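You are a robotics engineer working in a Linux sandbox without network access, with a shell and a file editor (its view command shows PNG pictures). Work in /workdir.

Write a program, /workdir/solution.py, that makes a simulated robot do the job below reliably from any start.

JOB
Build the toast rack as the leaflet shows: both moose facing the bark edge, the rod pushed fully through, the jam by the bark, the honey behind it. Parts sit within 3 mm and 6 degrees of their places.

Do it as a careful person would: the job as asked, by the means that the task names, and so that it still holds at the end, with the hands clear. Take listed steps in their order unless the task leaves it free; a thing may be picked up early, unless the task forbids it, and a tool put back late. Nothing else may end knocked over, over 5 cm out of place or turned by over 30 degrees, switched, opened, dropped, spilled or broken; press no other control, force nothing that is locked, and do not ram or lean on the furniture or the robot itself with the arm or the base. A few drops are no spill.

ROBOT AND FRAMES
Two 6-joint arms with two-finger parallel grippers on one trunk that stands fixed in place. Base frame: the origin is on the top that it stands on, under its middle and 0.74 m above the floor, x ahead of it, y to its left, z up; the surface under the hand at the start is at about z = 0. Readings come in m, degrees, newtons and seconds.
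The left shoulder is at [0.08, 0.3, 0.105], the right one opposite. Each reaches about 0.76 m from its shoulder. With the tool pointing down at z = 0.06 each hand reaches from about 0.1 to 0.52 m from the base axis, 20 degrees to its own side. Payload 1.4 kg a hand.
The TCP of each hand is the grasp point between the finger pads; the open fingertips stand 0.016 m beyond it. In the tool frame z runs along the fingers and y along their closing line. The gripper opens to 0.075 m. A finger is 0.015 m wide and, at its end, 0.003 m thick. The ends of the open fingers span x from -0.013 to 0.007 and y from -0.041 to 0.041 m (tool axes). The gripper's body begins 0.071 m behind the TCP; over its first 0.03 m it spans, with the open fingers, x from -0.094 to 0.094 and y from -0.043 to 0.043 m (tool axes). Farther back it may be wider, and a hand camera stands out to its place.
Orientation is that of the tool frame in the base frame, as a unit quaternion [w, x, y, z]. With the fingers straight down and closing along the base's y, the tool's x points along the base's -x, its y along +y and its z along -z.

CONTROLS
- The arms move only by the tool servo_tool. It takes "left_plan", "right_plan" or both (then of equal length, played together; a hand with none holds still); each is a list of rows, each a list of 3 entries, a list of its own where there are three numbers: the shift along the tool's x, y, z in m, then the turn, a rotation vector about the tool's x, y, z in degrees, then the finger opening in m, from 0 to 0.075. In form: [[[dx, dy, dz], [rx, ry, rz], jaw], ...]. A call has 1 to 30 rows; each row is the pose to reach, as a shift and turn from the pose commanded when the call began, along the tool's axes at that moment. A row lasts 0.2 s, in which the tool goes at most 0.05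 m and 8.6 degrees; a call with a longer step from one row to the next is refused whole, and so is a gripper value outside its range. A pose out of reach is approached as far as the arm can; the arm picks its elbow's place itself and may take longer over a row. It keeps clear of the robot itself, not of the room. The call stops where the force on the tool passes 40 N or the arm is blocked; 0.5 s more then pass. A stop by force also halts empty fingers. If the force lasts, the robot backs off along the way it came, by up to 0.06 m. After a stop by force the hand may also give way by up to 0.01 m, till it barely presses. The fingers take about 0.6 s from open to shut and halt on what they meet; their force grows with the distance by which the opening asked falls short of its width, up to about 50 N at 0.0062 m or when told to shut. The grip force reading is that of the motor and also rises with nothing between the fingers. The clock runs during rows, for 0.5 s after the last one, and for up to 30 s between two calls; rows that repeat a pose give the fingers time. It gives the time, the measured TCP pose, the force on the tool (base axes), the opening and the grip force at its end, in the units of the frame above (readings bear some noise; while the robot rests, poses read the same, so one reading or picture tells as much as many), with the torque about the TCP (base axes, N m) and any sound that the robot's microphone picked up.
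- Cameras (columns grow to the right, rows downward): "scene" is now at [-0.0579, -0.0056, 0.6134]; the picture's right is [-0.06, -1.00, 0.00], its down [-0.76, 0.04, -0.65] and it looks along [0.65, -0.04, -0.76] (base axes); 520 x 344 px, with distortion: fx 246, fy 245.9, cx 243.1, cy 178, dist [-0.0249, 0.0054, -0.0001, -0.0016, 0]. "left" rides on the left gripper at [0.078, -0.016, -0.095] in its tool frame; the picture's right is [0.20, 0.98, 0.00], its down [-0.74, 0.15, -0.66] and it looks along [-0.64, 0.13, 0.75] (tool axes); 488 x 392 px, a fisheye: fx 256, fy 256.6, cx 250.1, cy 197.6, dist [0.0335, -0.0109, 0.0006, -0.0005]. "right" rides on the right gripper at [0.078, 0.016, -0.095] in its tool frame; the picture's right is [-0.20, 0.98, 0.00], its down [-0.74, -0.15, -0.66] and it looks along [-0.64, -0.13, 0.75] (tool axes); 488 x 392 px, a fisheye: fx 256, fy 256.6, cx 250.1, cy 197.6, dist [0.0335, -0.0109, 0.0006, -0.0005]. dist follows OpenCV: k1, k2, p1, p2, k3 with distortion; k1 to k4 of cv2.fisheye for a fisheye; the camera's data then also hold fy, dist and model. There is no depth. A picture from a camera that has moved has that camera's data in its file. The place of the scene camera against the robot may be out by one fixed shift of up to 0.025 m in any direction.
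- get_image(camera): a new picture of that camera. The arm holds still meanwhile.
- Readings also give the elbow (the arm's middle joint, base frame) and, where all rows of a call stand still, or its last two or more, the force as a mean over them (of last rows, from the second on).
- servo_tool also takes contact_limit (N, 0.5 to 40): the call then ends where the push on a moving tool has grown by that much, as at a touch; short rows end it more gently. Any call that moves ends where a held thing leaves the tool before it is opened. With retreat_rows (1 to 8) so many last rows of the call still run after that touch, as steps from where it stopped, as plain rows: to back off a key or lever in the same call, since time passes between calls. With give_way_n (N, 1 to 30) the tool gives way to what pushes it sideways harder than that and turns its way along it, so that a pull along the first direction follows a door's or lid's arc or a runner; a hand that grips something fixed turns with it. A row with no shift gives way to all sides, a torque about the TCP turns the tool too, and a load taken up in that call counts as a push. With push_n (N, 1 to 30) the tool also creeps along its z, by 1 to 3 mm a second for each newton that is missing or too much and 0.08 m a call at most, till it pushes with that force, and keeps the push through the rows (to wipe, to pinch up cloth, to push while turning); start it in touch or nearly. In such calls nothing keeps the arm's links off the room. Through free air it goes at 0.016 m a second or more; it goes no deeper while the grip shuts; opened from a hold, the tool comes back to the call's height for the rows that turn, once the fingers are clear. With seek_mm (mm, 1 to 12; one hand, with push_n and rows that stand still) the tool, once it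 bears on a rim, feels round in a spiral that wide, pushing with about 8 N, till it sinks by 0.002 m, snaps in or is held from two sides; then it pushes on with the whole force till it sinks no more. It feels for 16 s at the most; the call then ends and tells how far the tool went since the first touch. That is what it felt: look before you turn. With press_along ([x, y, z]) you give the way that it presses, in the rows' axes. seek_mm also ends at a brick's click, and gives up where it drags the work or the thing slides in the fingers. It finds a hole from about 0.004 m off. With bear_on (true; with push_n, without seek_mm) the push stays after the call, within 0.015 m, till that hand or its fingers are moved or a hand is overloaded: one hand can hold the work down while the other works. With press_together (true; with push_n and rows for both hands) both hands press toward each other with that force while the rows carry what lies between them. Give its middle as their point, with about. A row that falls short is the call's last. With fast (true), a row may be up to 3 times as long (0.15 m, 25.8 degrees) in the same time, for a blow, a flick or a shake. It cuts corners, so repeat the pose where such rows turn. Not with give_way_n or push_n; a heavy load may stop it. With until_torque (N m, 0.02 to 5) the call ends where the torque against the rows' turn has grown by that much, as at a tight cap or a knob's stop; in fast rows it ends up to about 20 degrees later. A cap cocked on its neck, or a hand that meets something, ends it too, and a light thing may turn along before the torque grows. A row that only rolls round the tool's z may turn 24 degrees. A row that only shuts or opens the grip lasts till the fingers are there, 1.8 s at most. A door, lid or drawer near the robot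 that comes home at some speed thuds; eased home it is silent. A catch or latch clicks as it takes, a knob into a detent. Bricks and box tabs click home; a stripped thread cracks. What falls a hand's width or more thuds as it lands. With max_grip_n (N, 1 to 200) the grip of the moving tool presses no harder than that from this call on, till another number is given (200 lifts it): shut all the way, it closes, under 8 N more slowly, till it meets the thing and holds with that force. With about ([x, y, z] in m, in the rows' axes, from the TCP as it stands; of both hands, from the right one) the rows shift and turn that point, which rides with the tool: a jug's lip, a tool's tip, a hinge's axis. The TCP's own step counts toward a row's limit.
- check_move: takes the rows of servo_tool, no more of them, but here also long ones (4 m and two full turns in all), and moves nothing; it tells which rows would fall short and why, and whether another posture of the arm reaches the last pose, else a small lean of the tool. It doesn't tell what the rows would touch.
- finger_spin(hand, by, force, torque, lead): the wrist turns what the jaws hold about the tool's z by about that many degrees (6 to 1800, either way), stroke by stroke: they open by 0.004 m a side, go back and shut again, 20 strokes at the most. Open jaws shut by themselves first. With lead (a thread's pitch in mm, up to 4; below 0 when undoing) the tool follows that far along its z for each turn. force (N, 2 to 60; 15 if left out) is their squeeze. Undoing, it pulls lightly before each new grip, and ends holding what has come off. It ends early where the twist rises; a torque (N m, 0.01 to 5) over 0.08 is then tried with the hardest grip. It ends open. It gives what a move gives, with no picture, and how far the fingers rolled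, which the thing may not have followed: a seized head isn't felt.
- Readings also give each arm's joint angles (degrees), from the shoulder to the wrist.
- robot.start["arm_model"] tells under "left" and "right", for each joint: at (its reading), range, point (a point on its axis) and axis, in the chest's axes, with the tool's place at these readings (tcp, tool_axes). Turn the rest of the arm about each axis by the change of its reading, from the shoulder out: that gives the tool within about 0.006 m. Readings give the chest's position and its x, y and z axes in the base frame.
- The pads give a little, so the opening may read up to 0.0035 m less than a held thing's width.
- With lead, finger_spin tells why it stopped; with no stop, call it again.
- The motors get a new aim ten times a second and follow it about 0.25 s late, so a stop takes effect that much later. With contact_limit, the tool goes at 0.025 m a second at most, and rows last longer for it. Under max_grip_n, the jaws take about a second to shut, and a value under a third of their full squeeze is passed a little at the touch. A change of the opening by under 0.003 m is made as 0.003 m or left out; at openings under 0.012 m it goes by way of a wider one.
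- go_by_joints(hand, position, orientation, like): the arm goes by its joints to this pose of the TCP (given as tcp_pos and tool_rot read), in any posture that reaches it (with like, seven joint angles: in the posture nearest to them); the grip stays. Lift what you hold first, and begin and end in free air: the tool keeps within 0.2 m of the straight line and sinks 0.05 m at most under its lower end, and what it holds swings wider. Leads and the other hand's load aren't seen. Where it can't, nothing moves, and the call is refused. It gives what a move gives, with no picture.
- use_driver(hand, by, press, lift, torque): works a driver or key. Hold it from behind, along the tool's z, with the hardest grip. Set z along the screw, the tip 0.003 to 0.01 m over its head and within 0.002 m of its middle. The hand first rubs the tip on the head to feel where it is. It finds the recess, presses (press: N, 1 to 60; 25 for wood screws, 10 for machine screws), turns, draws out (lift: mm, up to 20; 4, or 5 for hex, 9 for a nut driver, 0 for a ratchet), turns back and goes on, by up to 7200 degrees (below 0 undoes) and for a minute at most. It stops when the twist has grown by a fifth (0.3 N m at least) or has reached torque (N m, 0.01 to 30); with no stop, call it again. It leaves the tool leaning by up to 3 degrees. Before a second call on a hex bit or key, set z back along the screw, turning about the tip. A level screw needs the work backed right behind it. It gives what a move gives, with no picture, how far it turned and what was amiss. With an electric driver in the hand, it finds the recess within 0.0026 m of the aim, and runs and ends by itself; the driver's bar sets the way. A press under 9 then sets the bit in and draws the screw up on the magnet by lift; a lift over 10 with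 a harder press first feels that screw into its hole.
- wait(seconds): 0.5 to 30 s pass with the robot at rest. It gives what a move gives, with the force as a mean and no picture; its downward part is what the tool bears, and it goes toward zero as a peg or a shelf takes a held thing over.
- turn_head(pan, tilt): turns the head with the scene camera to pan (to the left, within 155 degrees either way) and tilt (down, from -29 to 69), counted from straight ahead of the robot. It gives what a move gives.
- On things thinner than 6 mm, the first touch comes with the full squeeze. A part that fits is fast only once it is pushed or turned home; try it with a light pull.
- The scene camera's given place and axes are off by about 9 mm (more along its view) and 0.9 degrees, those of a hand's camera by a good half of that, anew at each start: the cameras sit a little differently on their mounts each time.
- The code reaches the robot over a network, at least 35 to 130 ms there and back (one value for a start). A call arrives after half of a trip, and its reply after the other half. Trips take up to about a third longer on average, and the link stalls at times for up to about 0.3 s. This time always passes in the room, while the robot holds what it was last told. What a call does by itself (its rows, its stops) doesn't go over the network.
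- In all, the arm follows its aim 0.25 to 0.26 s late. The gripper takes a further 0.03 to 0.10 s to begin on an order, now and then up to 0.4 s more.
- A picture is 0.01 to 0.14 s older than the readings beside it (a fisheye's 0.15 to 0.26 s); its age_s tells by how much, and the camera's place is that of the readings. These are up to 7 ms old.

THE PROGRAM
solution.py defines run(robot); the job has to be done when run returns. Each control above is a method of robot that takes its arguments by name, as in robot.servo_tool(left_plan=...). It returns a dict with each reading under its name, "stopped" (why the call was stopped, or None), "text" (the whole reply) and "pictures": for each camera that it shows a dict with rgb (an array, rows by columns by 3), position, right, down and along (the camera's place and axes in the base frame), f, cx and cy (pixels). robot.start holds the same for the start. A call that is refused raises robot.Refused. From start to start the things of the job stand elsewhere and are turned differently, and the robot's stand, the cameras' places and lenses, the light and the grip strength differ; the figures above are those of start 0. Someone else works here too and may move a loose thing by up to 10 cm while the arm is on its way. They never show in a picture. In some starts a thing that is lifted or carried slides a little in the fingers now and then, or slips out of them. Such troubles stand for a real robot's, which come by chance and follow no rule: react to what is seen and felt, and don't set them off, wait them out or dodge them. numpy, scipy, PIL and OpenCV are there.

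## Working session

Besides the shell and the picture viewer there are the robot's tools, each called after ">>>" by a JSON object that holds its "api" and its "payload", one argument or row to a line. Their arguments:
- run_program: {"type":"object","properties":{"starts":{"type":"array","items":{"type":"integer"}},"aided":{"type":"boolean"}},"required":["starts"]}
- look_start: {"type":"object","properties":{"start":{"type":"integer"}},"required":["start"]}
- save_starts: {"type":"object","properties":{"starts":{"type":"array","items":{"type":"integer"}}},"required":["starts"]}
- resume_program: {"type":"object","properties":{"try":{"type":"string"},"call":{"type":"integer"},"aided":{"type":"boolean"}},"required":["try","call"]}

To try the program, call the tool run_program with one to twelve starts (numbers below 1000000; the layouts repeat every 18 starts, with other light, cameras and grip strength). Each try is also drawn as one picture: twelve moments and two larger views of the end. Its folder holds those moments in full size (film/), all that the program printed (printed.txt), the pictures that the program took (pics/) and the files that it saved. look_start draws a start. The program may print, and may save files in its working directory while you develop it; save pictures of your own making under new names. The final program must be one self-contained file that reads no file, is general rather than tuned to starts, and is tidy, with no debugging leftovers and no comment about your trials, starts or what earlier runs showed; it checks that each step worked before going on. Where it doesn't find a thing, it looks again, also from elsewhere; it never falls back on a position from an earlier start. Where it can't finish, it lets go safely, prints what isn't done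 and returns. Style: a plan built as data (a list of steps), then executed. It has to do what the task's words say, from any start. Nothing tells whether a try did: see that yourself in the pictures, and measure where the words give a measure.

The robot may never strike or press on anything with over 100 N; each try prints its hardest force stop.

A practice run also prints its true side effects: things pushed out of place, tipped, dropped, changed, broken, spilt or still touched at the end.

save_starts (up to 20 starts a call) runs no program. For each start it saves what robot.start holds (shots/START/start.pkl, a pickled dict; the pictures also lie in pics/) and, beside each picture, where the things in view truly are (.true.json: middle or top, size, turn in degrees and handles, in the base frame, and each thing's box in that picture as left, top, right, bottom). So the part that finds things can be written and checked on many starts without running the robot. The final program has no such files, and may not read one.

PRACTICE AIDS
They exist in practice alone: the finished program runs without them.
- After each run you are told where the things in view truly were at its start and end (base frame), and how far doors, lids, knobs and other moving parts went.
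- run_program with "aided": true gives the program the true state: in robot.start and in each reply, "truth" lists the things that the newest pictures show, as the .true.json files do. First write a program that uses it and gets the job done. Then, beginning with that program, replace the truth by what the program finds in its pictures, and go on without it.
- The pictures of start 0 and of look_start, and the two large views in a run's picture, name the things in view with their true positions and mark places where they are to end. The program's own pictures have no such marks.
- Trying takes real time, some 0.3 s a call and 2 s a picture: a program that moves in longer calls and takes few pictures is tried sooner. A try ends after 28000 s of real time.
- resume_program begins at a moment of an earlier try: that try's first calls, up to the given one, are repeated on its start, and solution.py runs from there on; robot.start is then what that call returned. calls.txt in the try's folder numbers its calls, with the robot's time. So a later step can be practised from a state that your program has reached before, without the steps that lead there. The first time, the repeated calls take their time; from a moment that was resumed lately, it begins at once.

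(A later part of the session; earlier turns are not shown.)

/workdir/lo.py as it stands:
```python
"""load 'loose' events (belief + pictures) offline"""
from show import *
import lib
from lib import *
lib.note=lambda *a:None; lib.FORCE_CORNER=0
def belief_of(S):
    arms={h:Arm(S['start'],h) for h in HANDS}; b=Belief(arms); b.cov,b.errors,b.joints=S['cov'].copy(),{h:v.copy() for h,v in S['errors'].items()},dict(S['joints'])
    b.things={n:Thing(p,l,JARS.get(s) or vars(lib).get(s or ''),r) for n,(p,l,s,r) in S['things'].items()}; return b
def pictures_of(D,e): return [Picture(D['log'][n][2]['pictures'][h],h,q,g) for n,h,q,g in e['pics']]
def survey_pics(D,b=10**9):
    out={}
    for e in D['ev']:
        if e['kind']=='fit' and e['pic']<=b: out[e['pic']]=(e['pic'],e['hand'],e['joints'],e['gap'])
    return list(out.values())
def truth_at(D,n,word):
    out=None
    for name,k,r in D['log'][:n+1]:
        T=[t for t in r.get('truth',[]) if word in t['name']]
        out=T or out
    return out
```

```bash
cd /workdir; cat src/h_hold.py src/i_grips.py
```

```text
# ---------------------------------------------------------------- taking and leaving

UP = np.array([0.0, 0.0, 1.0])
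LIFT, SEATED = 22.0, 4.0

# How a tab that has one corner in its slot is brought upright: the corner's depth, its way past the slot's end, and the tilt.
UPRIGHTING = [(8, 0, 10), (9, 3, 10), (10, 2.5, 5), (12, 1.5, 0), (TAB_DEPTH + 2, 0, 0)]

# A hand's pose in a thing's frame, the thing's width between the fingers, and the place that this grip takes it to.
Grip = namedtuple("Grip", "hand pose width place")


def coming_gap(width):
    return min(width + (26 if width > 41 or width < 20 else 18), OPEN - 4)


def leaving_gap(width):
    return width + 7


class Handler(Finder):
    """Takes things up, passes them from hand to hand, sets them into their places and lets them go."""

    def holder(self, name):
        return next((hand for hand in HANDS if self.held[hand] == name), None)

    def margins(self, hand, name, pose, grips, gap, sink=0.0):
        """How well each grip suits a thing at a pose, from 1 for roomy to 0 for not at all; the fingers may sink onto what is below."""
        arm, tools = self.arms[hand], pose @ grips @ shift(z=-sink)
        joints, balls = arm.joints(tools), hand_balls(hand, gap)
        margins = (np.minimum(self.leeway(hand, joints), self.leeway(hand, arm.joints(shift(z=LIFT) @ tools))) - 2.5) / 10
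        usable = np.flatnonzero(margins > 0)
        for some in (usable[k:k + 300] for k in range(0, len(usable), 300)):
            own = PARTS[name].distance(apply(grips[some], balls[:, :3])) - balls[:, 3]
            room = np.minimum(self.clearance(hand, joints[some], gap, but=[name], stances=[]), own[:, balls[:, 3] > 0].min(1))
            margins[some] = np.minimum(margins[some], np.where(own.min(1) > 1, (room - 1.5) / 6, 0))
        return np.clip(margins, 0, 1) * (1 - np.abs(tools[:, 2, 1]) / 4 - (1 + tools[:, 2, 2]) / 10)

    def way_out(self, hand, tool, gap=None, room=18.0):
        """The pose, up or back from a tight spot and if need be leaning, at which the hand has room to travel."""
        arm, lengths, best = self.arms[hand], np.arange(0, 130, 5.0), (-np.inf, tool)
        for way, lean in product((UP, unit(UP - tool[:3, 2]), -tool[:3, 2], unit(-tool[:3, 2] * (1, 1, 0.3))), (0, -0.2, 0.2)):
            tools = frame(origin=way * lengths[:, None]) @ tool @ turn("y", lean * lengths)
            joints = arm.joints(tools)
            count = np.cumprod(self.leeway(hand, joints) > 0.5).sum()
            if count:
                rooms = self.clearance(hand, joints[:count], gap)
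                least = np.minimum.accumulate(np.minimum(rooms, 7))
                merits = np.minimum(rooms, room) + least - lengths[:count] / 60 + way[2] - 15 * abs(lean)
                merits[least < min(rooms[0], 4) - 2.5] = -np.inf
                best = max(best, (merits.max(), tools[merits.argmax()]), key=lambda entry: entry[0])
        return best[1]

    def withdraw(self, hand):
        self.slide(hand, self.way_out(hand, self.belief.pose(hand)), speed=50)

    def expect(self, name):
        """Looks for a thing from elsewhere after it did not show, and gives the step up if it has moved."""
        if not self.locate(name):
            raise Trouble(f"the {name} was not where it had been")

    def reach(self, name, grip, insist):
        """Brings the open fingers around a thing by eye; if it insists on seeing the thing and does not, it backs off."""
        belief, hand, gap = self.belief, grip.hand, coming_gap(grip.width)
        self.make_way(hand)
        self.travel(hand, self.way_out(hand, belief.pose(name) @ grip.pose, gap), gap)
        seen = self.look(hand, name)
        note("before", seen)
        for _ in range(3):
            if insist and not seen:
                self.withdraw(hand)
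                return False
            self.slide(hand, belief.pose(name) @ grip.pose, speed=25, contact_limit=15)
            seen = self.look(hand, name)
            miss = to_twist(inv(belief.pose(name) @ grip.pose) @ belief.pose(hand))
            note("at", seen, miss * (1, 1, 1, 57.3, 57.3, 57.3))
            if (seen or not insist) and norm(miss / spread((3, 1.5, 3), 1.5), np.inf) < 1:
                break
        return True

    def grasp(self, name, grip):
        """Shuts the fingers on a thing, which then rides on the hand."""
        belief, hand = self.belief, grip.hand
        if not self.reach(name, grip, insist=not self.holder(name)):
            self.expect(name)
            self.reach(name, grip, insist=False)
        self.set_gap(hand, 0.0)
        note("shut", self.gap[hand])
        if not grip.width - 5 < self.gap[hand] < grip.width + 3:
            self.set_gap(hand, coming_gap(grip.width))
            self.missing |= {name} - set(self.held.values())
            raise Trouble(f"the fingers missed the {name}")
        miss = to_twist(inv(belief.pose(name) @ grip.pose) @ belief.pose(hand))
        tool = grip.pose @ from_twist(miss * (1, 0, 1, 0, 1, 0))
        belief.put(name, hand, inv(tool), spread((0.7, 0.25, 0.7), (0.3, 0.7, 0.3)), about=tool)
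        self.held[hand], self.grip = name, grip

    def take(self, name, grip):
        """Grips a thing and lifts it out of its place."""
        axis = self.belief.pose(name)[:3, 2]
        self.grasp(name, grip)
        self.slide(grip.hand, frame(origin=(axis if axis[2] > 0.9 else UP) * LIFT) @ self.belief.pose(grip.hand), speed=25)

    def hand_over(self, name, meeting, grip):
        """Holds a thing out at the given pose of the tool, for the other hand to take."""
        giver = self.holder(name)
        self.make_way(giver)
        self.travel(giver, meeting)
        self.doubt_hold(giver, 3)
        self.look(giver, name)
        self.grasp(name, grip)
        self.release(giver)
        self.stand_by(giver)

    def release(self, hand):
        """Opens the fingers a little and draws the hand away."""
        self.held[hand] = None
        self.set_gap(hand, leaving_gap(self.gap[hand] + 0.8))
        self.withdraw(hand)

    def doubt_hold(self, hand, scale):
        """Allows that what a hand holds has slid or swung between the fingers."""
        name = self.held[hand]
        self.belief.loosen(name, scale * spread((1.0, 0.1, 1.0), (0.1, 1.5, 0.1)), inv(self.belief.things[name].local))

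    def carrying(self, hand, pose):
        """The tool's pose when what it holds is at a pose."""
        return pose @ inv(self.belief.things[self.held[hand]].local)

    def come_over(self, hand, place):
        """Carries what is held to above a place, and looks at both; tells whether it saw what is held."""
        name = self.held[hand]
        for insist in (True, False):
            self.make_way(hand)
            self.travel(hand, self.way_out(hand, self.carrying(hand, self.pose_at(place) @ shift(z=LIFT))))
            self.doubt_hold(hand, 2.5 if name in JARS else 1)
            seen = self.look(hand, place.parent, name)
            note("way in", seen)
            if place.parent in seen or not insist:
                return name in seen
            self.expect(place.parent)

    def insert(self, hand, place):
        """Lowers what is held into a slot or well, lets it go there, and makes sure that it stands."""
        belief, name = self.belief, self.held[hand]
        unsure = not self.come_over(hand, place)
        for attempt, aside in enumerate((0, 0, 0, 0, 0.9, -0.9, 1.8, -1.8)):
            if unsure:
                self.check_hold(hand)
                self.come_over(hand, place)
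            self.lower(hand, place, aside, corner=0 if name in JARS or not attempt else self.free_corner(hand, place, attempt))
            if self.offset(name, place)[2] > SEATED and name in JARS:
                self.seek(hand, -UP, 5)
            height = self.offset(name, place)[2]
            note("height", height)
            if height < SEATED:
                break
            if attempt == 0 and height > TAB_DEPTH:
                belief.things[name].local = inv(belief.pose(hand)) @ shift(z=TAB_DEPTH - height) @ belief.pose(name)
            self.slide(hand, shift(z=TAB_DEPTH + 10 - min(height, TAB_DEPTH)) @ belief.pose(hand), speed=25)
            unsure = attempt in (0, 2)
        else:
            raise Trouble(f"the {name} did not go in")
        belief.put(name, place.parent, place.local, spread((0.5, 0.5, 2), (1.5, 1, 0.7)))
        self.release(hand)
        seen = self.look(hand, name)
        note("placed", name, seen, self.offset(name, place) * (1, 1, 1, 57.3, 57.3, 57.3))
        if not seen:
            self.locate(name)
        if not self.stands(name, place):
            raise Trouble(f"the {name} does not stand right")

    def stands(self, name, place):
        """Tells whether a thing is believed to be at a place, at any turn that looks the same."""
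        if name not in self.belief.things or self.holder(name):
            return False
        offsets = to_twist(inv(self.pose_at(place) @ KINDS[PARTS[name]].turns) @ self.belief.pose(name))
        return bool((np.abs(offsets) < spread(3, (5, 5, 5.5))).all(1).any())

    def check_hold(self, hand):
        """Holds a thing up in the open, where the other camera sees how it sits in the fingers."""
        belief, name, other = self.belief, self.held[hand], other_hand(hand)
        self.withdraw(hand)
        raised = shift(*self.rng.uniform((-70, -70, 40), (70, 70, 130), (100, 3)).T) @ belief.pose(hand)
        joints = self.arms[hand].joints(raised)
        for k in np.flatnonzero(self.leeway(hand, joints) > 6)[:8]:
            if self.clearance(hand, joints[[k]])[0] > 25:
                with suppress(NoWay):
                    self.travel(hand, raised[k])
                    break
        across, sightings = belief.pose(hand)[:3, 1], 0
        x, y, _ = across * np.sign(across @ (belief.middle(name) - self.arms[other].base))
        heading = np.degrees(np.arctan2(y, x))
        for _ in self.views(other, belief.middle(name), 4, distance=(170, 320), slant=(45, 85), heading=(heading - 50, heading + 50)):
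            self.look(other)
            before = belief.copy()
            self.doubt_hold(hand, 1 if sightings else 6)
            if belief.observe(self.album[-1], name):
                sightings += 1
            else:
                belief.adopt(before)
            note("second opinion", sightings, to_twist(inv(before.things[name].local) @ belief.things[name].local) * (1, 1, 1, 57.3, 57.3, 57.3))
            if sightings == 2:
                break
        self.make_way(hand)

    def free_corner(self, hand, place, attempt):
        """Which corner of a tab to lead with: each in turn, as far as there is room to tilt."""
        name = self.held[hand]
        grip = inv(self.belief.things[name].local)[None]
        room = lambda corner: self.margins(hand, name, self.pose_at(place) @ shift(z=10) @ turn("y", 10 * corner), grip, self.gap[hand] + 4)[0]
        return max((1, -1) if attempt % 2 else (-1, 1), key=lambda corner: min(room(corner), 0.3))

    def lower(self, hand, place, aside, corner):
        """Lines a foot up over its hole and lowers it until it bears: straight, or one corner first and then upright."""
        belief, name = self.belief, self.held[hand]
        foot = shift(corner * TAB_WIDTH / 2, 0, PARTS[name].corners[:, 2].min())
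        tolerance = spread((1.0, 1.0, 2.5), (2.5, 2.5, 20)) if name in JARS else spread((1.5 if corner else 0.6, 0.5, 2.5), (1.2, 1.0, 0.7))

        def aim(depth, outward=-7.0, tilt=10.0):
            return self.pose_at(place) @ shift(corner * outward, aside, TAB_DEPTH - depth) @ foot @ turn("y", corner * tilt)

        tool = lambda *where: self.carrying(hand, aim(*where) @ inv(foot))
        miss = lambda depth: to_twist(inv(aim(depth)) @ belief.pose(name) @ foot)
        for _ in range(4):
            self.slide(hand, tool(-4), speed=40)
            self.look(hand, place.parent)
            note("hover", corner, aside, miss(-4) * (1, 1, 1, 57.3, 57.3, 57.3))
            if norm(miss(-4) / tolerance, np.inf) < 1:
                break
        self.slide(hand, tool(1), tool(9 if corner else TAB_DEPTH + 2), speed=12, contact_limit=8)
        note("down", -miss(0)[2], self.reply[hand + "_ft_force"])
        if corner and miss(0)[2] < -2.5:
            self.slide(hand, *(tool(*where) for where in UPRIGHTING), speed=15, contact_limit=14)
            note("upright", self.offset(name, place) * (1, 1, 1, 57.3, 57.3, 57.3), self.reply[hand + "_ft_force"])
        if 2.5 < self.offset(name, place)[2] < TAB_DEPTH - 3:
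            self.slide(hand, tool(TAB_DEPTH + 2, 0, 0), speed=12, contact_limit=8)
            note("onward", self.offset(name, place) * (1, 1, 1, 57.3, 57.3, 57.3), self.reply[hand + "_ft_force"])


# ---------------------------------------------------------------- choosing grips

# Tool poses in a thing's frame, how well each is liked, the width between the fingers, and how far these sink onto what is below.
Grips = namedtuple("Grips", "poses likes width sink")

# The turns that leave a thing as it looks, the grips that set it into its place, and others that can pick it up.
Kind = namedtuple("Kind", "turns usual spare")


def edge_grips(x, z, across, width, sides):
    """Grips across two edges of a panel that lies flat, with the fingertips just past its far face."""
    face, side, lean = combinations((90, -90), sides, range(-18, 37, 9))
    tips = turn("y", lean) @ shift(1, 0, -14)
    tips = shift(z=THICKNESS / 2 + 1.5 - apply(tips, FINGER)[..., 2].max(1)) @ tips
    return Grips(shift(x, 0, z) @ turn("x", face) @ turn("z", across + side) @ tips, 1 - np.abs(lean - 15) / 80 - z / 150, width, 5.5)


def panel_kind(shape):
    top = shape.corners[:, 2].max()
    if shape is MOOSE:
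        turns, sides, spots = [0], (0, 180), [(0, 49), (-18, 56), (-22, 67)]
        edges = [(5, 32.5, 90, 54.3), (31, 29.6, 0, 59.3)]
    else:
        turns, sides, spots = [0, 180], (0,), [(0, z) for z in np.arange(46, top - 7, 6)]
        edges = [(0, 24 + 0.338 * (top - 22), 90, 56.2), (0, 25 + 0.649 * (top - 22), 90, 38.4)]
    x, z, side, tilt = combinations(spots, sides, range(-20, 75, 5))
    poses = shift(x, 0, z) @ turn("z", side) @ turn("y", -tilt) @ DOWN
    usual = Grips(poses, 1 - np.abs(tilt - 25) / 250 - (z + np.abs(x)) / 400, THICKNESS, 0.0)
    x, z, side, tilt = combinations(range(-33, 34, 11), (-6, 7, 16, *range(49 if shape is MOOSE else 29, 100, 10)), sides, range(0, 360, 20))
    poses = shift(x, 0, z) @ turn("z", side) @ turn("y", -tilt) @ DOWN @ shift(z=-8)
    inside, behind = shape.section.distance(*apply(poses, [(0, 0, 8), (0, 0, -16)]).T[::2])
    keep = (inside < -4.5) & (behind > 0)
    faces = Grips(poses[keep], 1 - z[keep] / 150, THICKNESS, 0.0)
    return Kind(turn("z", turns), usual, [faces, *(edge_grips(*edge, (0, 180)) for edge in [(0, -10.5, 90, TAB_WIDTH), *edges])])


def rod_grips(spots, leans, width):
    z, depth, side, lean = combinations(spots, (0, 180), leans)
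    return Grips(shift(z=z) @ turn("y", 90 - lean) @ turn("z", side) @ shift(z=depth - 16), 1 - np.abs(lean - 15) / 200 - np.abs(depth - 10) / 15, width, 0.0)


def jar_grips(heights, tilts):
    height, tilt = combinations(heights, tilts)
    likes = 1 - np.abs((tilt + 90) % 180 - 90) / 200 - np.abs(height) / 100
    return Grips(shift(z=height) @ turn("y", tilt) @ DOWN, likes, 42.6, 0.0)


AROUND = turn("z", np.arange(0, 360, 10.0))
KINDS = {shape: panel_kind(shape) for shape in (MOOSE, SMALL_FIR, MEDIUM_FIR, TALL_FIR)}
KINDS[ROD] = Kind(AROUND, rod_grips([(-11, 10), (-11, 5)], range(0, 45, 5), 18.0), [rod_grips([(45, 4), (75, 3)], range(-30, 31, 15), 7.6)])
KINDS |= {jar: Kind(AROUND, jar_grips((20, 12, 4), range(-60, 61, 15)), [jar_grips((-18, -10), range(105, 256, 15))]) for jar in JARS.values()}


def best_of(merits):
    return np.unravel_index(merits.argmax(), merits.shape)


class Planner(Handler):
    """Finds grips that take a thing to its goal: at once, by way of a free seat, or from hand to hand."""

    def rate(self, name, poses, grips, gap):
        """The margins at all of a thing's poses, for each hand, each turn of the thing that looks the same, and each grip."""
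        turns = KINDS[PARTS[name]].turns
        around = (turns[:, None] @ grips.poses).reshape(-1, 4, 4)
        margins = [np.min([self.margins(hand, name, pose, around, gap, grips.sink) for pose in poses], 0) for hand in HANDS]
        return np.reshape(margins, (len(HANDS), len(turns), -1))

    def free_seats(self, name):
        shape = PARTS[name]
        seats = [Place(board, seat @ turn("z", flip)) for board in PACKING for seat in SEATS for flip in (0, 180)[:1 + (shape is MOOSE)]]
        others = self.belief.solids(but=[*PACKING, *self.held.values()])
        return [seat for seat in seats if min(other.distance(apply(back @ self.pose_at(seat), shape.cloud)).min() for _, other, back in others) > 5]

    def prospects(self, name, goals, taking):
        """The places to go to first, and for each of them, each hand, turn and usual grip, how well that leads to the goals."""
        usual = KINDS[PARTS[name]].usual
        places, worth = goals[:1], [self.rate(name, [*map(self.pose_at, goals)], usual, leaving_gap(usual.width))]
        if (taking * worth[0].max(1)).max() < 0.3 and isinstance(PARTS[name], Prism):
            places += self.free_seats(name)
            seats = [self.rate(name, [self.pose_at(seat)], usual, coming_gap(usual.width)) for seat in places[1:]]
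            for _ in range(2):
                onward = np.max(worth, (0, 2))
                worth[1:] = [0.3 * margins * (margins.max(1) * onward).max() for margins in seats]
        return places, np.array(worth) * usual.likes

    def usual_grip(self, name, choice, places, worth):
        """The usual grip of a choice of hand, turn and number, with the best place for it."""
        (hand, first, number), (turns, usual, _) = choice, KINDS[PARTS[name]]
        which, last = best_of(worth[:, hand, :, number])
        place = Place(places[which].parent, places[which].local @ turns[last] @ inv(turns[first]))
        return Grip(HANDS[hand], turns[first] @ usual.poses[number], usual.width, place)

    def choose_grip(self, name, goals):
        """The best grip to pick a thing up with, and its merit; one without a place is only good for passing the thing on."""
        (turns, usual, spare), here = KINDS[PARTS[name]], [self.belief.pose(name)]
        taking = self.rate(name, here, usual, coming_gap(usual.width))
        places, worth = self.prospects(name, goals, taking.max(1))
        merits = taking * worth.max((0, 2))[:, None]
        best = merits.max(), self.usual_grip(name, best_of(merits), places, worth)
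        if best[0] < 0.02:
            onward = 0.01 + 0.02 * worth.max((0, 2, 3))[::-1, None, None]
            for grips in (usual, *spare):
                merits = self.rate(name, here, grips, coming_gap(grips.width)) * grips.likes * onward
                hand, first, number = best_of(merits)
                grip = Grip(HANDS[hand], turns[first] @ grips.poses[number], grips.width, None)
                best = max(best, (merits.max(), grip), key=lambda entry: entry[0])
        return best

    def choose_handover(self, name, goals):
        """A pose for the hand that holds a thing and a grip for the other, a usual one if there is room for it."""
        turns, usual, spare = KINDS[PARTS[name]]
        taker = 1 - HANDS.index(self.holder(name))
        places, worth = self.prospects(name, goals, np.eye(2)[taker, :, None])
        for grips, merits in ((usual, worth[:, taker].max((0, 1))), (spare[0], spare[0].likes), (usual, usual.likes)):
            around = (turns[:, None] @ grips.poses).reshape(-1, 4, 4)
            found = self.meeting(name, around, np.tile(merits, len(turns)), grips.width)
            if found:
                grip = Grip(HANDS[taker], around[found[1]], grips.width, None)
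                if merits is not grips.likes:
                    grip = self.usual_grip(name, (taker, *divmod(found[1], len(merits))), places, worth)
                return found[0], grip
        raise Trouble(f"the {name} cannot be passed to the other hand")

    def meeting(self, name, grips, merits, width):
        """A pose for the hand that holds a thing at which the other reaches one of the grips, and that grip's number."""
        giver, local = self.holder(name), self.belief.things[name].local
        taker, gap = other_hand(giver), coming_gap(width)
        mine, theirs = hand_balls(giver, leaving_gap(self.gap[giver]))[::2], hand_balls(taker, gap)[::2]
        own = (PARTS[name].distance(apply(grips, theirs[:, :3])) - theirs[:, 3]).min(1)
        theirs = np.r_[theirs, hand_balls(taker, width)[1::2]]
        apart = np.array([gap_between(mine, np.c_[apply(local @ grip, theirs[:, :3]), theirs[:, 3]]) for grip in grips])
        merits = merits * np.clip((apart - 15) / 15, 0, 1) * (own > 2)
        if merits.max() <= 0:
            return None
        poses = frame(Rotation.random(30000, self.rng).as_matrix(), self.rng.uniform((220, -200, 150), (420, 200, 330), (30000, 3)))
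        poses = poses[self.leeway(giver, self.arms[giver].joints(poses @ inv(local))) > 8].repeat(20, 0)
        numbers = self.rng.choice(len(grips), len(poses), p=merits ** 2 / (merits ** 2).sum())
        tools = {giver: poses @ inv(local), taker: poses @ grips[numbers]}
        ends = {hand: [self.arms[hand].joints(tools[hand] @ shift(z=-back)) for back in (0, 50)] for hand in HANDS}
        leeway = np.min([self.leeway(hand, joints) for hand in HANDS for joints in ends[hand]], 0)
        scores = np.minimum(leeway, 20) / 20 * merits[numbers] / merits.max() - poses[:, 2, 3] / 1000
        for k in [k for k in np.argsort(-scores)[:300] if leeway[k] > 6]:
            giving, taking = (np.array([joints[k] for joints in ends[hand]]) for hand in (giver, taker))
            if self.clearance(giver, giving).min() > 20 and self.clearance(taker, taking, gap, [name], giving[:1]).min() > 5:
                return tools[giver][k], numbers[k]
        return None

    def fetch(self, name, goals, grip=None):
        """Gets a thing into a hand with a grip that suits its goals, and gives that grip."""
        for _ in range(8):
            hand = self.holder(name)
            if not hand:
                merit, grip = (1, grip) if grip else self.choose_grip(name, goals)
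                note("take", name, merit, grip.hand, grip.pose[:3, 3], grip.pose[:3, 2], grip.width, grip.place and grip.place.parent)
                if merit <= 0:
                    raise Trouble(f"no grip picks the {name} up")
                self.take(name, grip)
            elif not self.grip.place:
                meeting, grip = self.choose_handover(name, goals)
                note("pass", meeting[:3, 3], grip.hand, grip.pose[:3, 3], grip.pose[:3, 2], grip.place and grip.place.parent)
                self.hand_over(name, meeting, grip)
            elif self.grip.place.parent in PACKING:
                self.insert(hand, self.grip.place)
            else:
                return self.grip
            grip = None
        raise Trouble(f"the {name} did not come into a fitting grip")
```

```bash
cd /workdir; cat src/j_build.py src/k_run.py src/z_dev.py; cat x0.py x3.py
```

```text
# ---------------------------------------------------------------- building

class Builder(Planner):
    """Does the steps of the leaflet; a step that is done already is passed over."""

    def standing_in(self, slot):
        return [name for name, shape in PARTS.items() if shape is LINE_UP[slot] and self.stands(name, Place("block", SLOTS[slot]))]

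    def fit_panel(self, slot):
        """Sets a panel into a slot, counted from the wells; of two alike it takes the one in hand, a fallen one, or the farther one."""
        if self.standing_in(slot):
            return
        goals, fitted = [Place("block", SLOTS[slot])], sum(map(self.standing_in, range(len(SLOTS))), [])
        loose = [name for name, shape in PARTS.items() if shape is LINE_UP[slot] and name not in fitted]
        loose.sort(key=lambda name: (self.belief.things[name].parent in PACKING, -norm(self.offset(name, Place("block", SLOTS[3]))[:3])))
        name, grip = next(filter(self.holder, loose), None), None
        if not name:
            options = [(name, *self.choose_grip(name, goals)) for name in loose]
            name, merit, grip = max(options, key=lambda option: min(option[1], 0.35) + (option[1] > 0 and not self.belief.things[option[0]].parent))
            grip = grip if merit > 0 else None
        grip = self.fetch(name, goals, grip)
        self.insert(grip.hand, grip.place)

    def fit_jar(self, name):
        if not self.stands(name, well_of(name)):
            grip = self.fetch(name, [well_of(name)])
            self.insert(grip.hand, grip.place)

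    def rod_depth(self):
        return self.offset("rod", rod_at(0))[2]

    def rod_in_holes(self):
        """Tells whether the rod lies in the line of the holes, with its point past the first."""
        ends = apply(inv(self.pose_at(ROD_HOME)) @ self.belief.pose("rod"), [(0, 0, 0), (0, 0, ROD_LENGTH)])
        return self.rod_depth() > 0 and norm(ends[:, :2], axis=1).max() < 5

    def thread_rod(self):
        """Takes the rod by its knob and feeds it through the holes until the panels carry it."""
        if self.rod_in_holes() and not self.holder("rod"):
            return
        belief, grip = self.belief, self.fetch("rod", [rod_at(-15), rod_at(115)])
        hand, other, roll = grip.hand, other_hand(grip.hand), inv(rod_at(-15).local) @ grip.place.local
        aim = lambda depth: self.pose_at(rod_at(depth)) @ roll
        tool = lambda depth: self.carrying(hand, aim(depth))
        for insist in (True, False):
            self.make_way(hand)
            self.travel(hand, self.way_out(hand, tool(-25)))
            self.doubt_hold(hand, 2)
            self.look(hand, "block", "rod")
            self.slide(hand, tool(-20), speed=40)
            self.look(hand, "block", "rod")
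            target, yaw = aim(ROD_LENGTH - 40)[:3, 3], yaw_of(belief.pose("block"))
            self.stroke, seen = self.arms[hand].joints(np.array([tool(-5)])), []
            for slant in ((5, 35), (55, 80)):
                for _ in self.views(other, target, 1, distance=(180, 330), slant=slant, heading=(yaw - 55, yaw + 30)):
                    seen += self.look(other, "block", "rod")
            self.stroke = []
            note("helper", seen)
            if "block" not in seen:
                self.expect("block")
            if "rod" in seen or not insist:
                break
            self.check_hold(hand)
        for _ in range(4):
            self.slide(hand, tool(-6), speed=20, contact_limit=10)
            self.look(other, "block", "rod")
            miss = to_twist(inv(aim(ROD_LENGTH - 6)) @ belief.pose("rod") @ shift(z=ROD_LENGTH))
            note("rod", miss * (1, 1, 1, 57.3, 57.3, 57.3))
            if norm(miss / spread((1.2, 1.2, 4), (0.8, 0.8, 10)), np.inf) < 1:
                break
        self.stand_by(other)
        for depth in (20, 50, 82, 115):
            self.slide(hand, tool(depth), speed=20, contact_limit=10)
            self.look(hand, "block")
            note("rod", depth, self.rod_depth(), self.reply[hand + "_ft_force"])
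            if self.rod_depth() < depth - 6:
                self.slide(hand, tool(-20), speed=30)
                self.doubt_hold(hand, 3)
                raise Trouble("the rod caught on a panel")
        belief.put("rod", "block", rod_at(self.rod_depth()).local, spread((0.7, 0.7, 2), (0.7, 0.7, 0.1)))
        self.release(hand)
        seen = self.look(hand, "rod")
        note("left", seen, self.offset("rod", ROD_HOME) * (1, 1, 1, 57.3, 57.3, 57.3))
        if not seen:
            self.locate("rod")
        if not self.rod_in_holes():
            raise Trouble("the rod missed the holes")

    def push_rod(self):
        """Pushes the knob home with shut fingers, and measures from the side what is left."""
        belief, tips, extra = self.belief, hand_balls("left", 0), 0.0
        side, lean = combinations((0, 90, 180, 270), range(5, 55, 5))
        poses = turn("y", 90 - lean) @ turn("z", side) @ shift(z=-12)
        points = apply(poses, tips[tips[:, 3] == 0, :3])
        lead = np.where(norm(points[..., :2], axis=-1) < 9, points[..., 2], -99).max(1)
        pushes = Grips(shift(z=-KNOB_LENGTH - lead - 8) @ poses, 1 - np.abs(lean - 30) / 200, 0.0, 0.0)
        for _ in range(4):
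            if self.rod_depth() > ROD_LENGTH - 1.6:
                return
            merits = self.rate("rod", [self.pose_at(rod_at(depth)) for depth in (self.rod_depth(), ROD_LENGTH + 8)], pushes, 0.0) * pushes.likes
            if merits.max() <= 0:
                raise Trouble("no hand reaches the knob")
            which, roll, number = best_of(merits)
            hand, tool = HANDS[which], lambda depth: self.pose_at(rod_at(depth)) @ AROUND[roll] @ pushes.poses[number]
            self.make_way(hand)
            self.travel(hand, self.way_out(hand, tool(self.rod_depth()), 0.0), 0.0)
            self.look(hand, "block", "rod")
            self.slide(hand, tool(self.rod_depth()), speed=40)
            self.look(hand, "block")
            self.slide(hand, tool(self.rod_depth() + 4), tool(ROD_LENGTH + 8 + extra), speed=20, contact_limit=10)
            note("push", extra, to_twist(inv(tool(ROD_LENGTH + 8)) @ belief.pose(hand))[:3] @ pushes.poses[number, :3, :3].T)
            self.slide(hand, tool(ROD_LENGTH - 8), speed=40)
            self.withdraw(hand)
            belief.put("rod", "block", ROD_HOME.local, spread((0.7, 0.7, 4), (0.5, 0.5, 0.1)))
            yaw, seen = yaw_of(belief.pose("block")), []
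            for _ in self.views(hand, self.pose_at(ROD_HOME)[:3, 3], 2, distance=(130, 260), slant=(20, 70), heading=(yaw, yaw + 45)):
                seen += self.look(hand, "block", "rod")
                note("pushed", seen, self.offset("rod", ROD_HOME) * (1, 1, 1, 57.3, 57.3, 57.3))
            if "rod" not in seen:
                self.expect("rod")
            extra += np.clip(ROD_LENGTH - self.rod_depth() - 0.6, 0, 7)
        if self.rod_depth() < ROD_LENGTH - 2.5:
            raise Trouble("the rod stands out")

    def inspect(self):
        """Looks the finished rack over from several sides."""
        target, seen = self.belief.middle("block") + (0, 0, 40), []
        for name in PARTS:
            self.belief.loosen(name, spread(0.7, (1, 1, 0.5)))
        for hand in HANDS:
            for _ in self.views(hand, target, 2, distance=(200, 340), slant=(25, 65)):
                seen += self.snap(hand, "block", *PARTS)
        note("inspect", {name: seen.count(name) for name in PARTS})
        for name in PARTS:
            if name not in seen and PARTS[name] not in LINE_UP[1:-1]:
                self.expect(name)
        if not (all(map(self.standing_in, range(len(SLOTS)))) and all(self.stands(name, well_of(name)) for name in JARS)
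                and self.stands("rod", ROD_HOME)):
            raise Trouble("a part is off its place")

    def clear_hands(self):
        for hand in HANDS:
            if not self.parked[hand]:
                self.withdraw(hand)
                self.stand_by(hand)

    def recover(self):
        """Draws both hands out of any tight spot after a step has failed."""
        self.stroke = []
        for hand in self.calibrated:
            self.withdraw(hand)

    def put_down(self, hand):
        """Lowers what a hand holds onto a free patch of the table and opens the fingers."""
        belief, name = self.belief, self.held[hand]
        lowest = apply(belief.pose(name), PARTS[name].corners)[:, 2].min()
        tools = shift(*self.rng.uniform(-200, 200, (2, 300)), 25 - lowest) @ belief.pose(hand)
        joints = self.arms[hand].joints(tools)
        for k in np.flatnonzero(self.leeway(hand, joints) > 8):
            if self.clearance(hand, joints[[k]])[0] > 20:
                with suppress(NoWay):
                    self.travel(hand, tools[k])
                    break
        self.slide(hand, shift(z=-apply(belief.pose(name), PARTS[name].corners)[:, 2].min() - 2) @ belief.pose(hand), speed=25, contact_limit=8)
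        belief.put(name, None, belief.pose(name), spread(5, 10))
        self.release(hand)

    def give_up(self):
        """Sets down whatever is held and takes the hands away."""
        for hand in HANDS:
            with suppress(Trouble, self.robot.Refused):
                if self.held[hand]:
                    self.put_down(hand)
        with suppress(Trouble, self.robot.Refused):
            self.clear_hands()


# ---------------------------------------------------------------- the plan

Step = namedtuple("Step", "words action arguments")

PLAN = [
    Step("find the block", Builder.prepare, ()),
    Step("find the parts", Builder.find_parts, ()),
    Step("set a moose into slot 1, facing the bark", Builder.fit_panel, (0,)),
    Step("set a small fir into slot 2", Builder.fit_panel, (1,)),
    Step("set a small fir into slot 6", Builder.fit_panel, (5,)),
    Step("set a medium fir into slot 3", Builder.fit_panel, (2,)),
    Step("set a medium fir into slot 5", Builder.fit_panel, (4,)),
    Step("set the tall fir into slot 4", Builder.fit_panel, (3,)),
    Step("set a moose into slot 7, facing the bark", Builder.fit_panel, (6,)),
    Step("thread the rod through the panels", Builder.thread_rod, ()),
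    Step("push the rod home", Builder.push_rod, ()),
    Step("set the jam into the well by the bark", Builder.fit_jar, ("jam",)),
    Step("set the honey into the well behind it", Builder.fit_jar, ("honey",)),
    Step("look the rack over", Builder.inspect, ()),
    Step("take the hands away", Builder.clear_hands, ()),
]
SETBACKS = 12


def run(robot):
    """Works through the plan, and through it again after each setback."""
    builder, reached = Builder(robot), 0
    for setbacks in range(SETBACKS):
        try:
            if setbacks:
                with suppress(NoWay):
                    builder.recover()
            for number, step in enumerate(PLAN):
                reached = number if number > 1 or reached < 2 else reached
                step.action(builder, *step.arguments)
            print("The toast rack is built.")
            return
        except (Trouble, robot.Refused) as trouble:
            print(f"Setback at '{PLAN[reached].words}': {trouble}")
    builder.give_up()
    print("Not done:", "; ".join(step.words for step in PLAN[reached:]))

# ================================================================ DEV ONLY
import pickle as _pk, time as _time, traceback as _tb, zlib as _z
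np.set_printoptions(precision=1, suppress=True, linewidth=200)
FORCE_CORNER = 0; DROPS = {}; UNTIL = None
_LOG = []; _EV = []; _JOB = []; _T0 = _time.process_time(); _ARM = []
class _Rec:
    def __init__(s, robot): s._r = robot; s.start = robot.start; s.Refused = robot.Refused; _LOG.append(('start', {}, robot.start))
    def __getattr__(s, name):
        def call(**k):
            r = getattr(s._r, name)(**k); _LOG.append((name, k, r))
            if r.get('stopped') or any('out of reach' in a for a in r): note('STOP', (r.get('stopped') or '')[15:75], [a for a in r if 'reach' in a])
            return r
        return call
def note(*a):
    t = ' '.join(str(np.round(x, 2)) if isinstance(x, float) else str(x) for x in a); _EV.append(dict(kind='note', n=len(_LOG) - 1, text=t))
_print = print
def print(*a): note(*a); _print(len(_LOG) - 1, *a)
say = print
_pi = Picture.__init__
def _pinit(s, *a): _pi(s, *a); s.n = len(_LOG) - 1
Picture.__init__ = _pinit
_fo = fit_outline; _last = {}
def fit_outline(picture, shape, pose, cov, visible, guess=None):
    f = _fo(picture, shape, pose, cov, visible, guess); now = pose @ from_twist(f.twist)
    o = visible(picture.outline(shape, now), f.twist); d = dict(fit=tuple(f), pose=now, maha=f.twist @ np.linalg.solve(cov, f.twist), sd=np.sqrt(np.diag(cov)))
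    if len(o.points):
        px, n = picture.trace(o, now); off, found = picture.edges(px, n, o.tones, 2.0); d.update(px=px.astype('f4'), off=off.astype('f4'), found=found)
    _last.clear(); _last.update(d); return f
_ob = Belief.observe
def _observe(s, picture, name, *a, **k):
    ok = _ob(s, picture, name, *a, **k); _EV.append(dict(_last, kind='fit', n=len(_LOG) - 1, pic=picture.n, hand=picture.hand, name=name, ok=ok, joints=picture.joints, gap=picture.gaps, trial=s is not _JOB[0].belief,
        poses={t: s.pose(t) for t in [name, *HANDS]})); return ok
Belief.observe = _observe
def _state(j):
    b = j.belief; shapes = {id(v): k for k, v in globals().items() if isinstance(v, Solid)}
    th = {n: (t.parent, t.local, n if n in JARS else shapes.get(id(t.shape)), t.rows) for n, t in b.things.items()}
    keep = {k: v for k, v in j.__dict__.items() if k not in ('robot', 'arms', 'belief', 'album', 'reply', 'rng', 'grip')}
    g = getattr(j, 'grip', None)
    return _pk.loads(_pk.dumps(dict(things=th, cov=b.cov, errors=b.errors, joints=b.joints, attrs=keep, grip=g and (*g[:3], g.place and tuple(g.place)), start={k: _START[0][k] for k in ('arm_model', 'chest position')})))
def _dump(j, tag): _pk.dump(_state(j), open(f'cp_{tag}_{len(_LOG) - 1}.pkl', 'wb'))
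_fl = Finder.fit_loose
def _fit_loose(j, name, pictures, near):
    e = dict(kind='loose', n=len(_LOG) - 1, name=name, near=near, pics=[(p.n, p.hand, p.joints, p.gaps) for p in pictures], state=_state(j)); _EV.append(e)
    e['ok'] = _fl(j, name, pictures, near); e['pose'] = j.belief.pose(name) if e['ok'] else None
    note('loose', name, near, e['ok'], *([j.belief.middle(name), e['pose'][:3, 1], e['pose'][:3, 2], j.belief.things[name].parent] if e['ok'] else [])); return e['ok']
Finder.fit_loose = _fit_loose
def _save():
    job = _JOB[0] if _JOB else None
    state = dict(errors=job.belief.errors, poses={t: job.belief.pose(t) for t in job.belief.things}) if job else {}
    _pk.dump(dict(log=_LOG, ev=_EV, state=state), open('log.pkl', 'wb')); _print('cpu', round(_time.process_time() - _T0), 'calls', len(_LOG), 'time', round(max(e[2].get('time', 0) for e in _LOG)))
_START = []; _bi = Builder.__init__
def _binit(j, robot):
    _JOB.append(j)
    if '_CP' not in globals(): _START.append(robot.start); return _bi(j, robot)
    S = _pk.loads(_CP); _START.append(S['start']); j.stroke = []; j.last_seen = {}; j.missing = set(); j.calibrated = set(HANDS); j.surveyed = set(HANDS); S['attrs'].pop('floor', 0)
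    j.__dict__.update(S['attrs']); j.robot = robot; j.album = deque(maxlen=20); j.rng = np.random.default_rng(0)
    g = S.get('grip'); j.grip = g and Grip(*g[:3], g[3] and Place(*g[3]))
    j.arms = {h: Arm(S['start'], h) for h in HANDS}; b = j.belief = Belief(j.arms); b.cov, b.errors, b.joints = S['cov'], S['errors'], S['joints']
    b.things = {n: Thing(p, l, JARS.get(s) or globals().get(s or ''), r) for n, (p, l, s, r) in S['things'].items()}; j.missing |= PARTS.keys() - b.things.keys(); j.moved = True; j.rest()
Builder.__init__ = _binit
class _Halt(Exception): pass
def _wrap(number, step):
    def action(j, *a):
        n = len(_LOG); _ARM[:] = [number]; step.action(j, *a)
        if len(_LOG) > n: _dump(j, f'step{number}')
        if number == UNTIL: raise _Halt
    return step._replace(action=action)
PLAN = [_wrap(*e) for e in enumerate(PLAN)]
_lw = Handler.lower; _lowered = []
def _lower(j, hand, place, aside, corner):
    name = j.held[hand]
    if FORCE_CORNER and name not in JARS and not corner: corner = j.free_corner(hand, place, 0)
    _lw(j, hand, place, aside, corner)
Handler.lower = _lower
_rec = Builder.recover
def _recover(j): _dump(j, 'trouble'); _rec(j)
Builder.recover = _recover
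_fw = Motion.follow
def _follow(j, hand, joints, **options):
    """DROPS: step number -> share of the carry after which the fingers let go."""
    import sys
    if j.held[hand] and _ARM and _ARM[0] in DROPS and sys._getframe(1).f_code.co_name == 'travel':
        k = max(1, int(len(joints) * DROPS.pop(_ARM[0]))); name, j.held[hand] = j.held[hand], None
        _fw(j, hand, joints[:k]); j.set_gap(hand, j.gap[hand] + 14); j.robot.wait(seconds=1.0); j.set_gap(hand, 0.0); j.held[hand] = name; say('DROP', name, j.belief.middle(name)); j.read(j.reply)
    return _fw(j, hand, joints, **options)
Motion.follow = _follow
_run = run
def run(robot):
    try: (globals().get('experiment') or _run)(_Rec(robot))
    except _Halt: pass
    except Exception: _print(_tb.format_exc()[-1500:])
    finally: _save()

FORCE_CORNER=1
def experiment(robot):
    r=np.random.default_rng(int(robot.start['pictures']['left']['rgb'].sum()))
    for k in r.choice(np.arange(2,9),3,replace=False): DROPS[int(k)]=r.uniform(.15,.95)
    for k in (9,11,12): DROPS[k]=r.uniform(.15,.95)
    _run(robot)
```

```bash
cd /workdir; ls -d runs/021* runs/022*; cat show.py | head -70; cat /tmp/e0.py; cat t14.py; nproc
```

```text
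runs/021_start44
runs/021_start45
runs/021_start46
runs/021_start47
runs/021_start48
runs/021_start49
runs/021_start50
runs/021_start51
runs/021_start52
runs/021_start53
runs/021_start54
runs/021_start55
runs/022_start48
"""show.py RUN [list A B] | [pics n1 n2 ..] """
import sys,pickle,numpy as np,cv2,glob
np.set_printoptions(precision=1,suppress=True,linewidth=220)
def load(run): return pickle.load(open(glob.glob(f'/workdir/runs/{run}*/log.pkl' if 'start' not in run else f'/workdir/runs/{run}/log.pkl')[0],'rb'))
def listing(D,a=0,b=10**9,only=None):
    for e in D['ev']:
        if a<=e['n']<=b:
            if e['kind']=='note': print(e['n'],'#',e['text'])
            elif e['kind']=='fit' and only!='notes' and not (only=='bad' and e['ok']): f=e['fit']; print(e['n'],f"p{e['pic']}",e['hand'][0],e['name'],'ok' if e['ok'] else 'NO',f[2],f"{f[3]:.2f} m{e['maha']:.0f}",f[0]*[1,1,1,57.3,57.3,57.3])
def image(D,n,s=1.5,crop=None,marks=True):
    p=list(D['log'][n][2]['pictures'].values())[0]; im=(255*(p['rgb'][:,:,::-1]/255.)**0.7).astype(np.uint8); im=cv2.resize(im,None,fx=s,fy=s,interpolation=cv2.INTER_CUBIC)
    last={}
    for e in D['ev']:
        if e['kind']=='fit' and e['pic']==n and 'px' in e: last[e['name']]=e
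    for e in last.values() if marks else []:
        for x,o,f in zip(e['px'],e['off'],e['found']):
            c=((0,255,0) if e['ok'] else (0,255,255)) if f and abs(o)<.9 else (0,0,255)
            cv2.circle(im,tuple(np.round((x+.5)*s-.5).astype(int).tolist()),1 if s>2 else 0,c,-1 if s>2 else 2)
    im=np.ascontiguousarray(im[::-1,::-1])
    if crop: im=np.ascontiguousarray(im[int(crop[1]*s):int(crop[3]*s),int(crop[0]*s):int(crop[2]*s)])
    cv2.putText(im,str(n),(5,22),0,0.7,(0,255,255),2); return im
def sheet(ims,cols,out='/workdir/v/a.png'):
    ims=list(ims)
    while len(ims)%cols: ims.append(ims[0]*0)
    cv2.imwrite(out,np.vstack([np.hstack(ims[r*cols:r*cols+cols]) for r in range(len(ims)//cols)]))
def allpics(D,a=0,b=10**9): return [i for i,e in enumerate(D['log']) if e[0]=='get_image' and a<=i<=b]
if __name__=='__main__':
    D=load(sys.argv[1]); m=sys.argv[2]; a=[int(x) for x in sys.argv[3:]]
    if m in('list','notes','bad'): listing(D,*a,only=m)
    elif m=='range': ids=allpics(D,*a); c=3 if len(ids)<=6 else 4 if len(ids)<=12 else 5; sheet([image(D,n,{3:1.2,4:.9,5:.75}[c]) for n in ids],c)
    elif m=='pics': c=min(len(a),2 if len(a)<=4 else 3); sheet([image(D,n,{1:2.5,2:1.7,3:1.2}[c]) for n in a],c)
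def state(D):
    S=D['state']; print({k:(tuple(np.round(v[:3,3]).astype(int).tolist()),round(float(np.degrees(np.arctan2(v[1,0],v[0,0]))),1)) for k,v in S['poses'].items() if 'b' in k or k in('jam','honey')})
    with np.printoptions(precision=2): print(np.hstack([S['errors']['left'],S['errors']['right']])); print({h:v*[1,1,1,57.3,57.3,57.3] for h,v in S['mounts'].items()})
def sub(f,a,b):
    s=open('src/'+f).read(); assert s.count(a)==1,(f,a,s.count(a)); open('src/'+f,'w').write(s.replace(a,b))
def between(f,a,b,new):
    s=open('src/'+f).read(); i=s.index(a); k=s.index(b,i) if b else len(s); open('src/'+f,'w').write(s[:i]+new+s[k:])
from lo import *
C=pickle.load(open('jars.pkl','rb'))
def edges2(self, pixels, normals, tones, reach):
    steps = np.arange(-reach - 3.5, reach + 3.6, 0.5)
    lines = pixels + normals * steps[:, None, None] + normals[:, ::-1] * (-1, 1) * np.array([-1, 0, 1])[:, None, None, None]
    colour, tone = sample(self.rgb, lines).mean(0)[3:-3], self.tone(tones, lines).mean(0)
    slope = norm(colour[5:-1] - colour[1:-5], axis=-1)
    before, here, after = slope[:-2], slope[1:-1], slope[2:]
    drop, steps = np.maximum(tone[4:-10] - tone[10:-4], W*(tone[:-14] - tone[14:])), steps[7:-7]
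    merit = (here >= before) * (here > after) * (drop > 0.25) * np.sqrt(here) * np.minimum(drop, 1)
    best = np.argmax(merit * np.exp(-(steps[:, None] / reach) ** 2), 0), np.arange(len(pixels))
    refined = 0.25 * (before - after)[best] / np.minimum((before - 2 * here + after)[best], -1e-6)
    inner, outer = ((side[best].mean(-1) + 1) ** 2.2 for side in (colour[1:-7], colour[7:-1]))
    bleed = 0.45 * (outer - inner) / (outer + inner)
    return steps[best[0]] + np.clip(refined, -0.25, 0.25) + bleed, merit[best] > 0
e1=Picture.edges; T0=TONES.copy()
def test(label,names):
    for name in names:
        T=[];Fa=[]
        for c in C:
            if c['name']!=name: continue
            b=belief_of(c['state']); pics=[Picture(*a) for a in c['pics']]
            if c['truth'] is not None:
                b.put(name,None,c['truth'],spread(2,1),JARS[name]); T+=[s for p in pics if (s:=b.observe(p,name,.01))]
            elif len(sys.argv)>1:
                best=0
                for place,sigma,bonus in jar_guesses(b,pics,JARS[name],c['near']):
                    t=b.copy(); t.put(name,*place,sigma,JARS[name]); best=max(best,np.mean([t.observe(p,name,.4) for p in pics] or [0])+bonus)
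                Fa.append(best)
        print(label,name,len(T),np.round(np.percentile(T,[5,25,50])*100),np.round(np.sort(Fa)[-4:]*100),flush=True)
test('base',JARS)
Picture.edges=edges2; W=.5; test('wide.5',JARS); Picture.edges=e1
for v in ((-3,5.5,-1.5),(-4,7,-2),(-2,4.5,-1.5),(-4.5,8,-2.8)):
    TONES[YELLOW]=v; test(str(v),['honey'])
2
```

```bash
cd /workdir; for s in 46 48 52 53 55; do echo == $s; head -c 1500 runs/021_start$s/printed.txt; done
```

```text
== 46
220 Setback at 'find the parts': the honey was not found
543 Setback at 'set the jam into the well by the bark': the fingers missed the jam
644 The toast rack is built.
cpu 89 calls 645 time 1050
== 48
436 Setback at 'set a moose into slot 7, facing the bark': the second moose did not go in
528 Setback at 'set a moose into slot 7, facing the bark': the right hand found no clear way
533 Setback at 'set a moose into slot 7, facing the bark': the right hand found no clear way
538 Setback at 'set a moose into slot 7, facing the bark': the right hand found no clear way
543 Setback at 'set a moose into slot 7, facing the bark': the right hand found no clear way
548 Setback at 'set a moose into slot 7, facing the bark': the right hand found no clear way
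553 Setback at 'set a moose into slot 7, facing the bark': the right hand found no clear way
558 Setback at 'set a moose into slot 7, facing the bark': the right hand found no clear way
661 Setback at 'set a moose into slot 7, facing the bark': the second moose does not stand right
860 The toast rack is built.
cpu 104 calls 861 time 1355
== 52
572 Setback at 'set the jam into the well by the bark': the jam was not where it had been
680 The toast rack is built.
cpu 71 calls 681 time 1045
== 53
241 Setback at 'set a small fir into slot 6': the first small fir did not go in
522 The toast rack is built.
cpu 52 calls 523 time 807
== 55
216 Setback at 'find the parts': the honey was not found
312 Setback at 'find the parts': the honey was not found
633 Setback at 'set a moose into slot 7, facing the bark': the first moose does not stand right
1133 Setback at 'set a moose into slot 7, facing the bark': the first moose was not found
1653 Setback at 'set the jam into the well by the bark': the jam was not where it had been
1713 The toast rack is built.
cpu 426 calls 1714 time 2934
```

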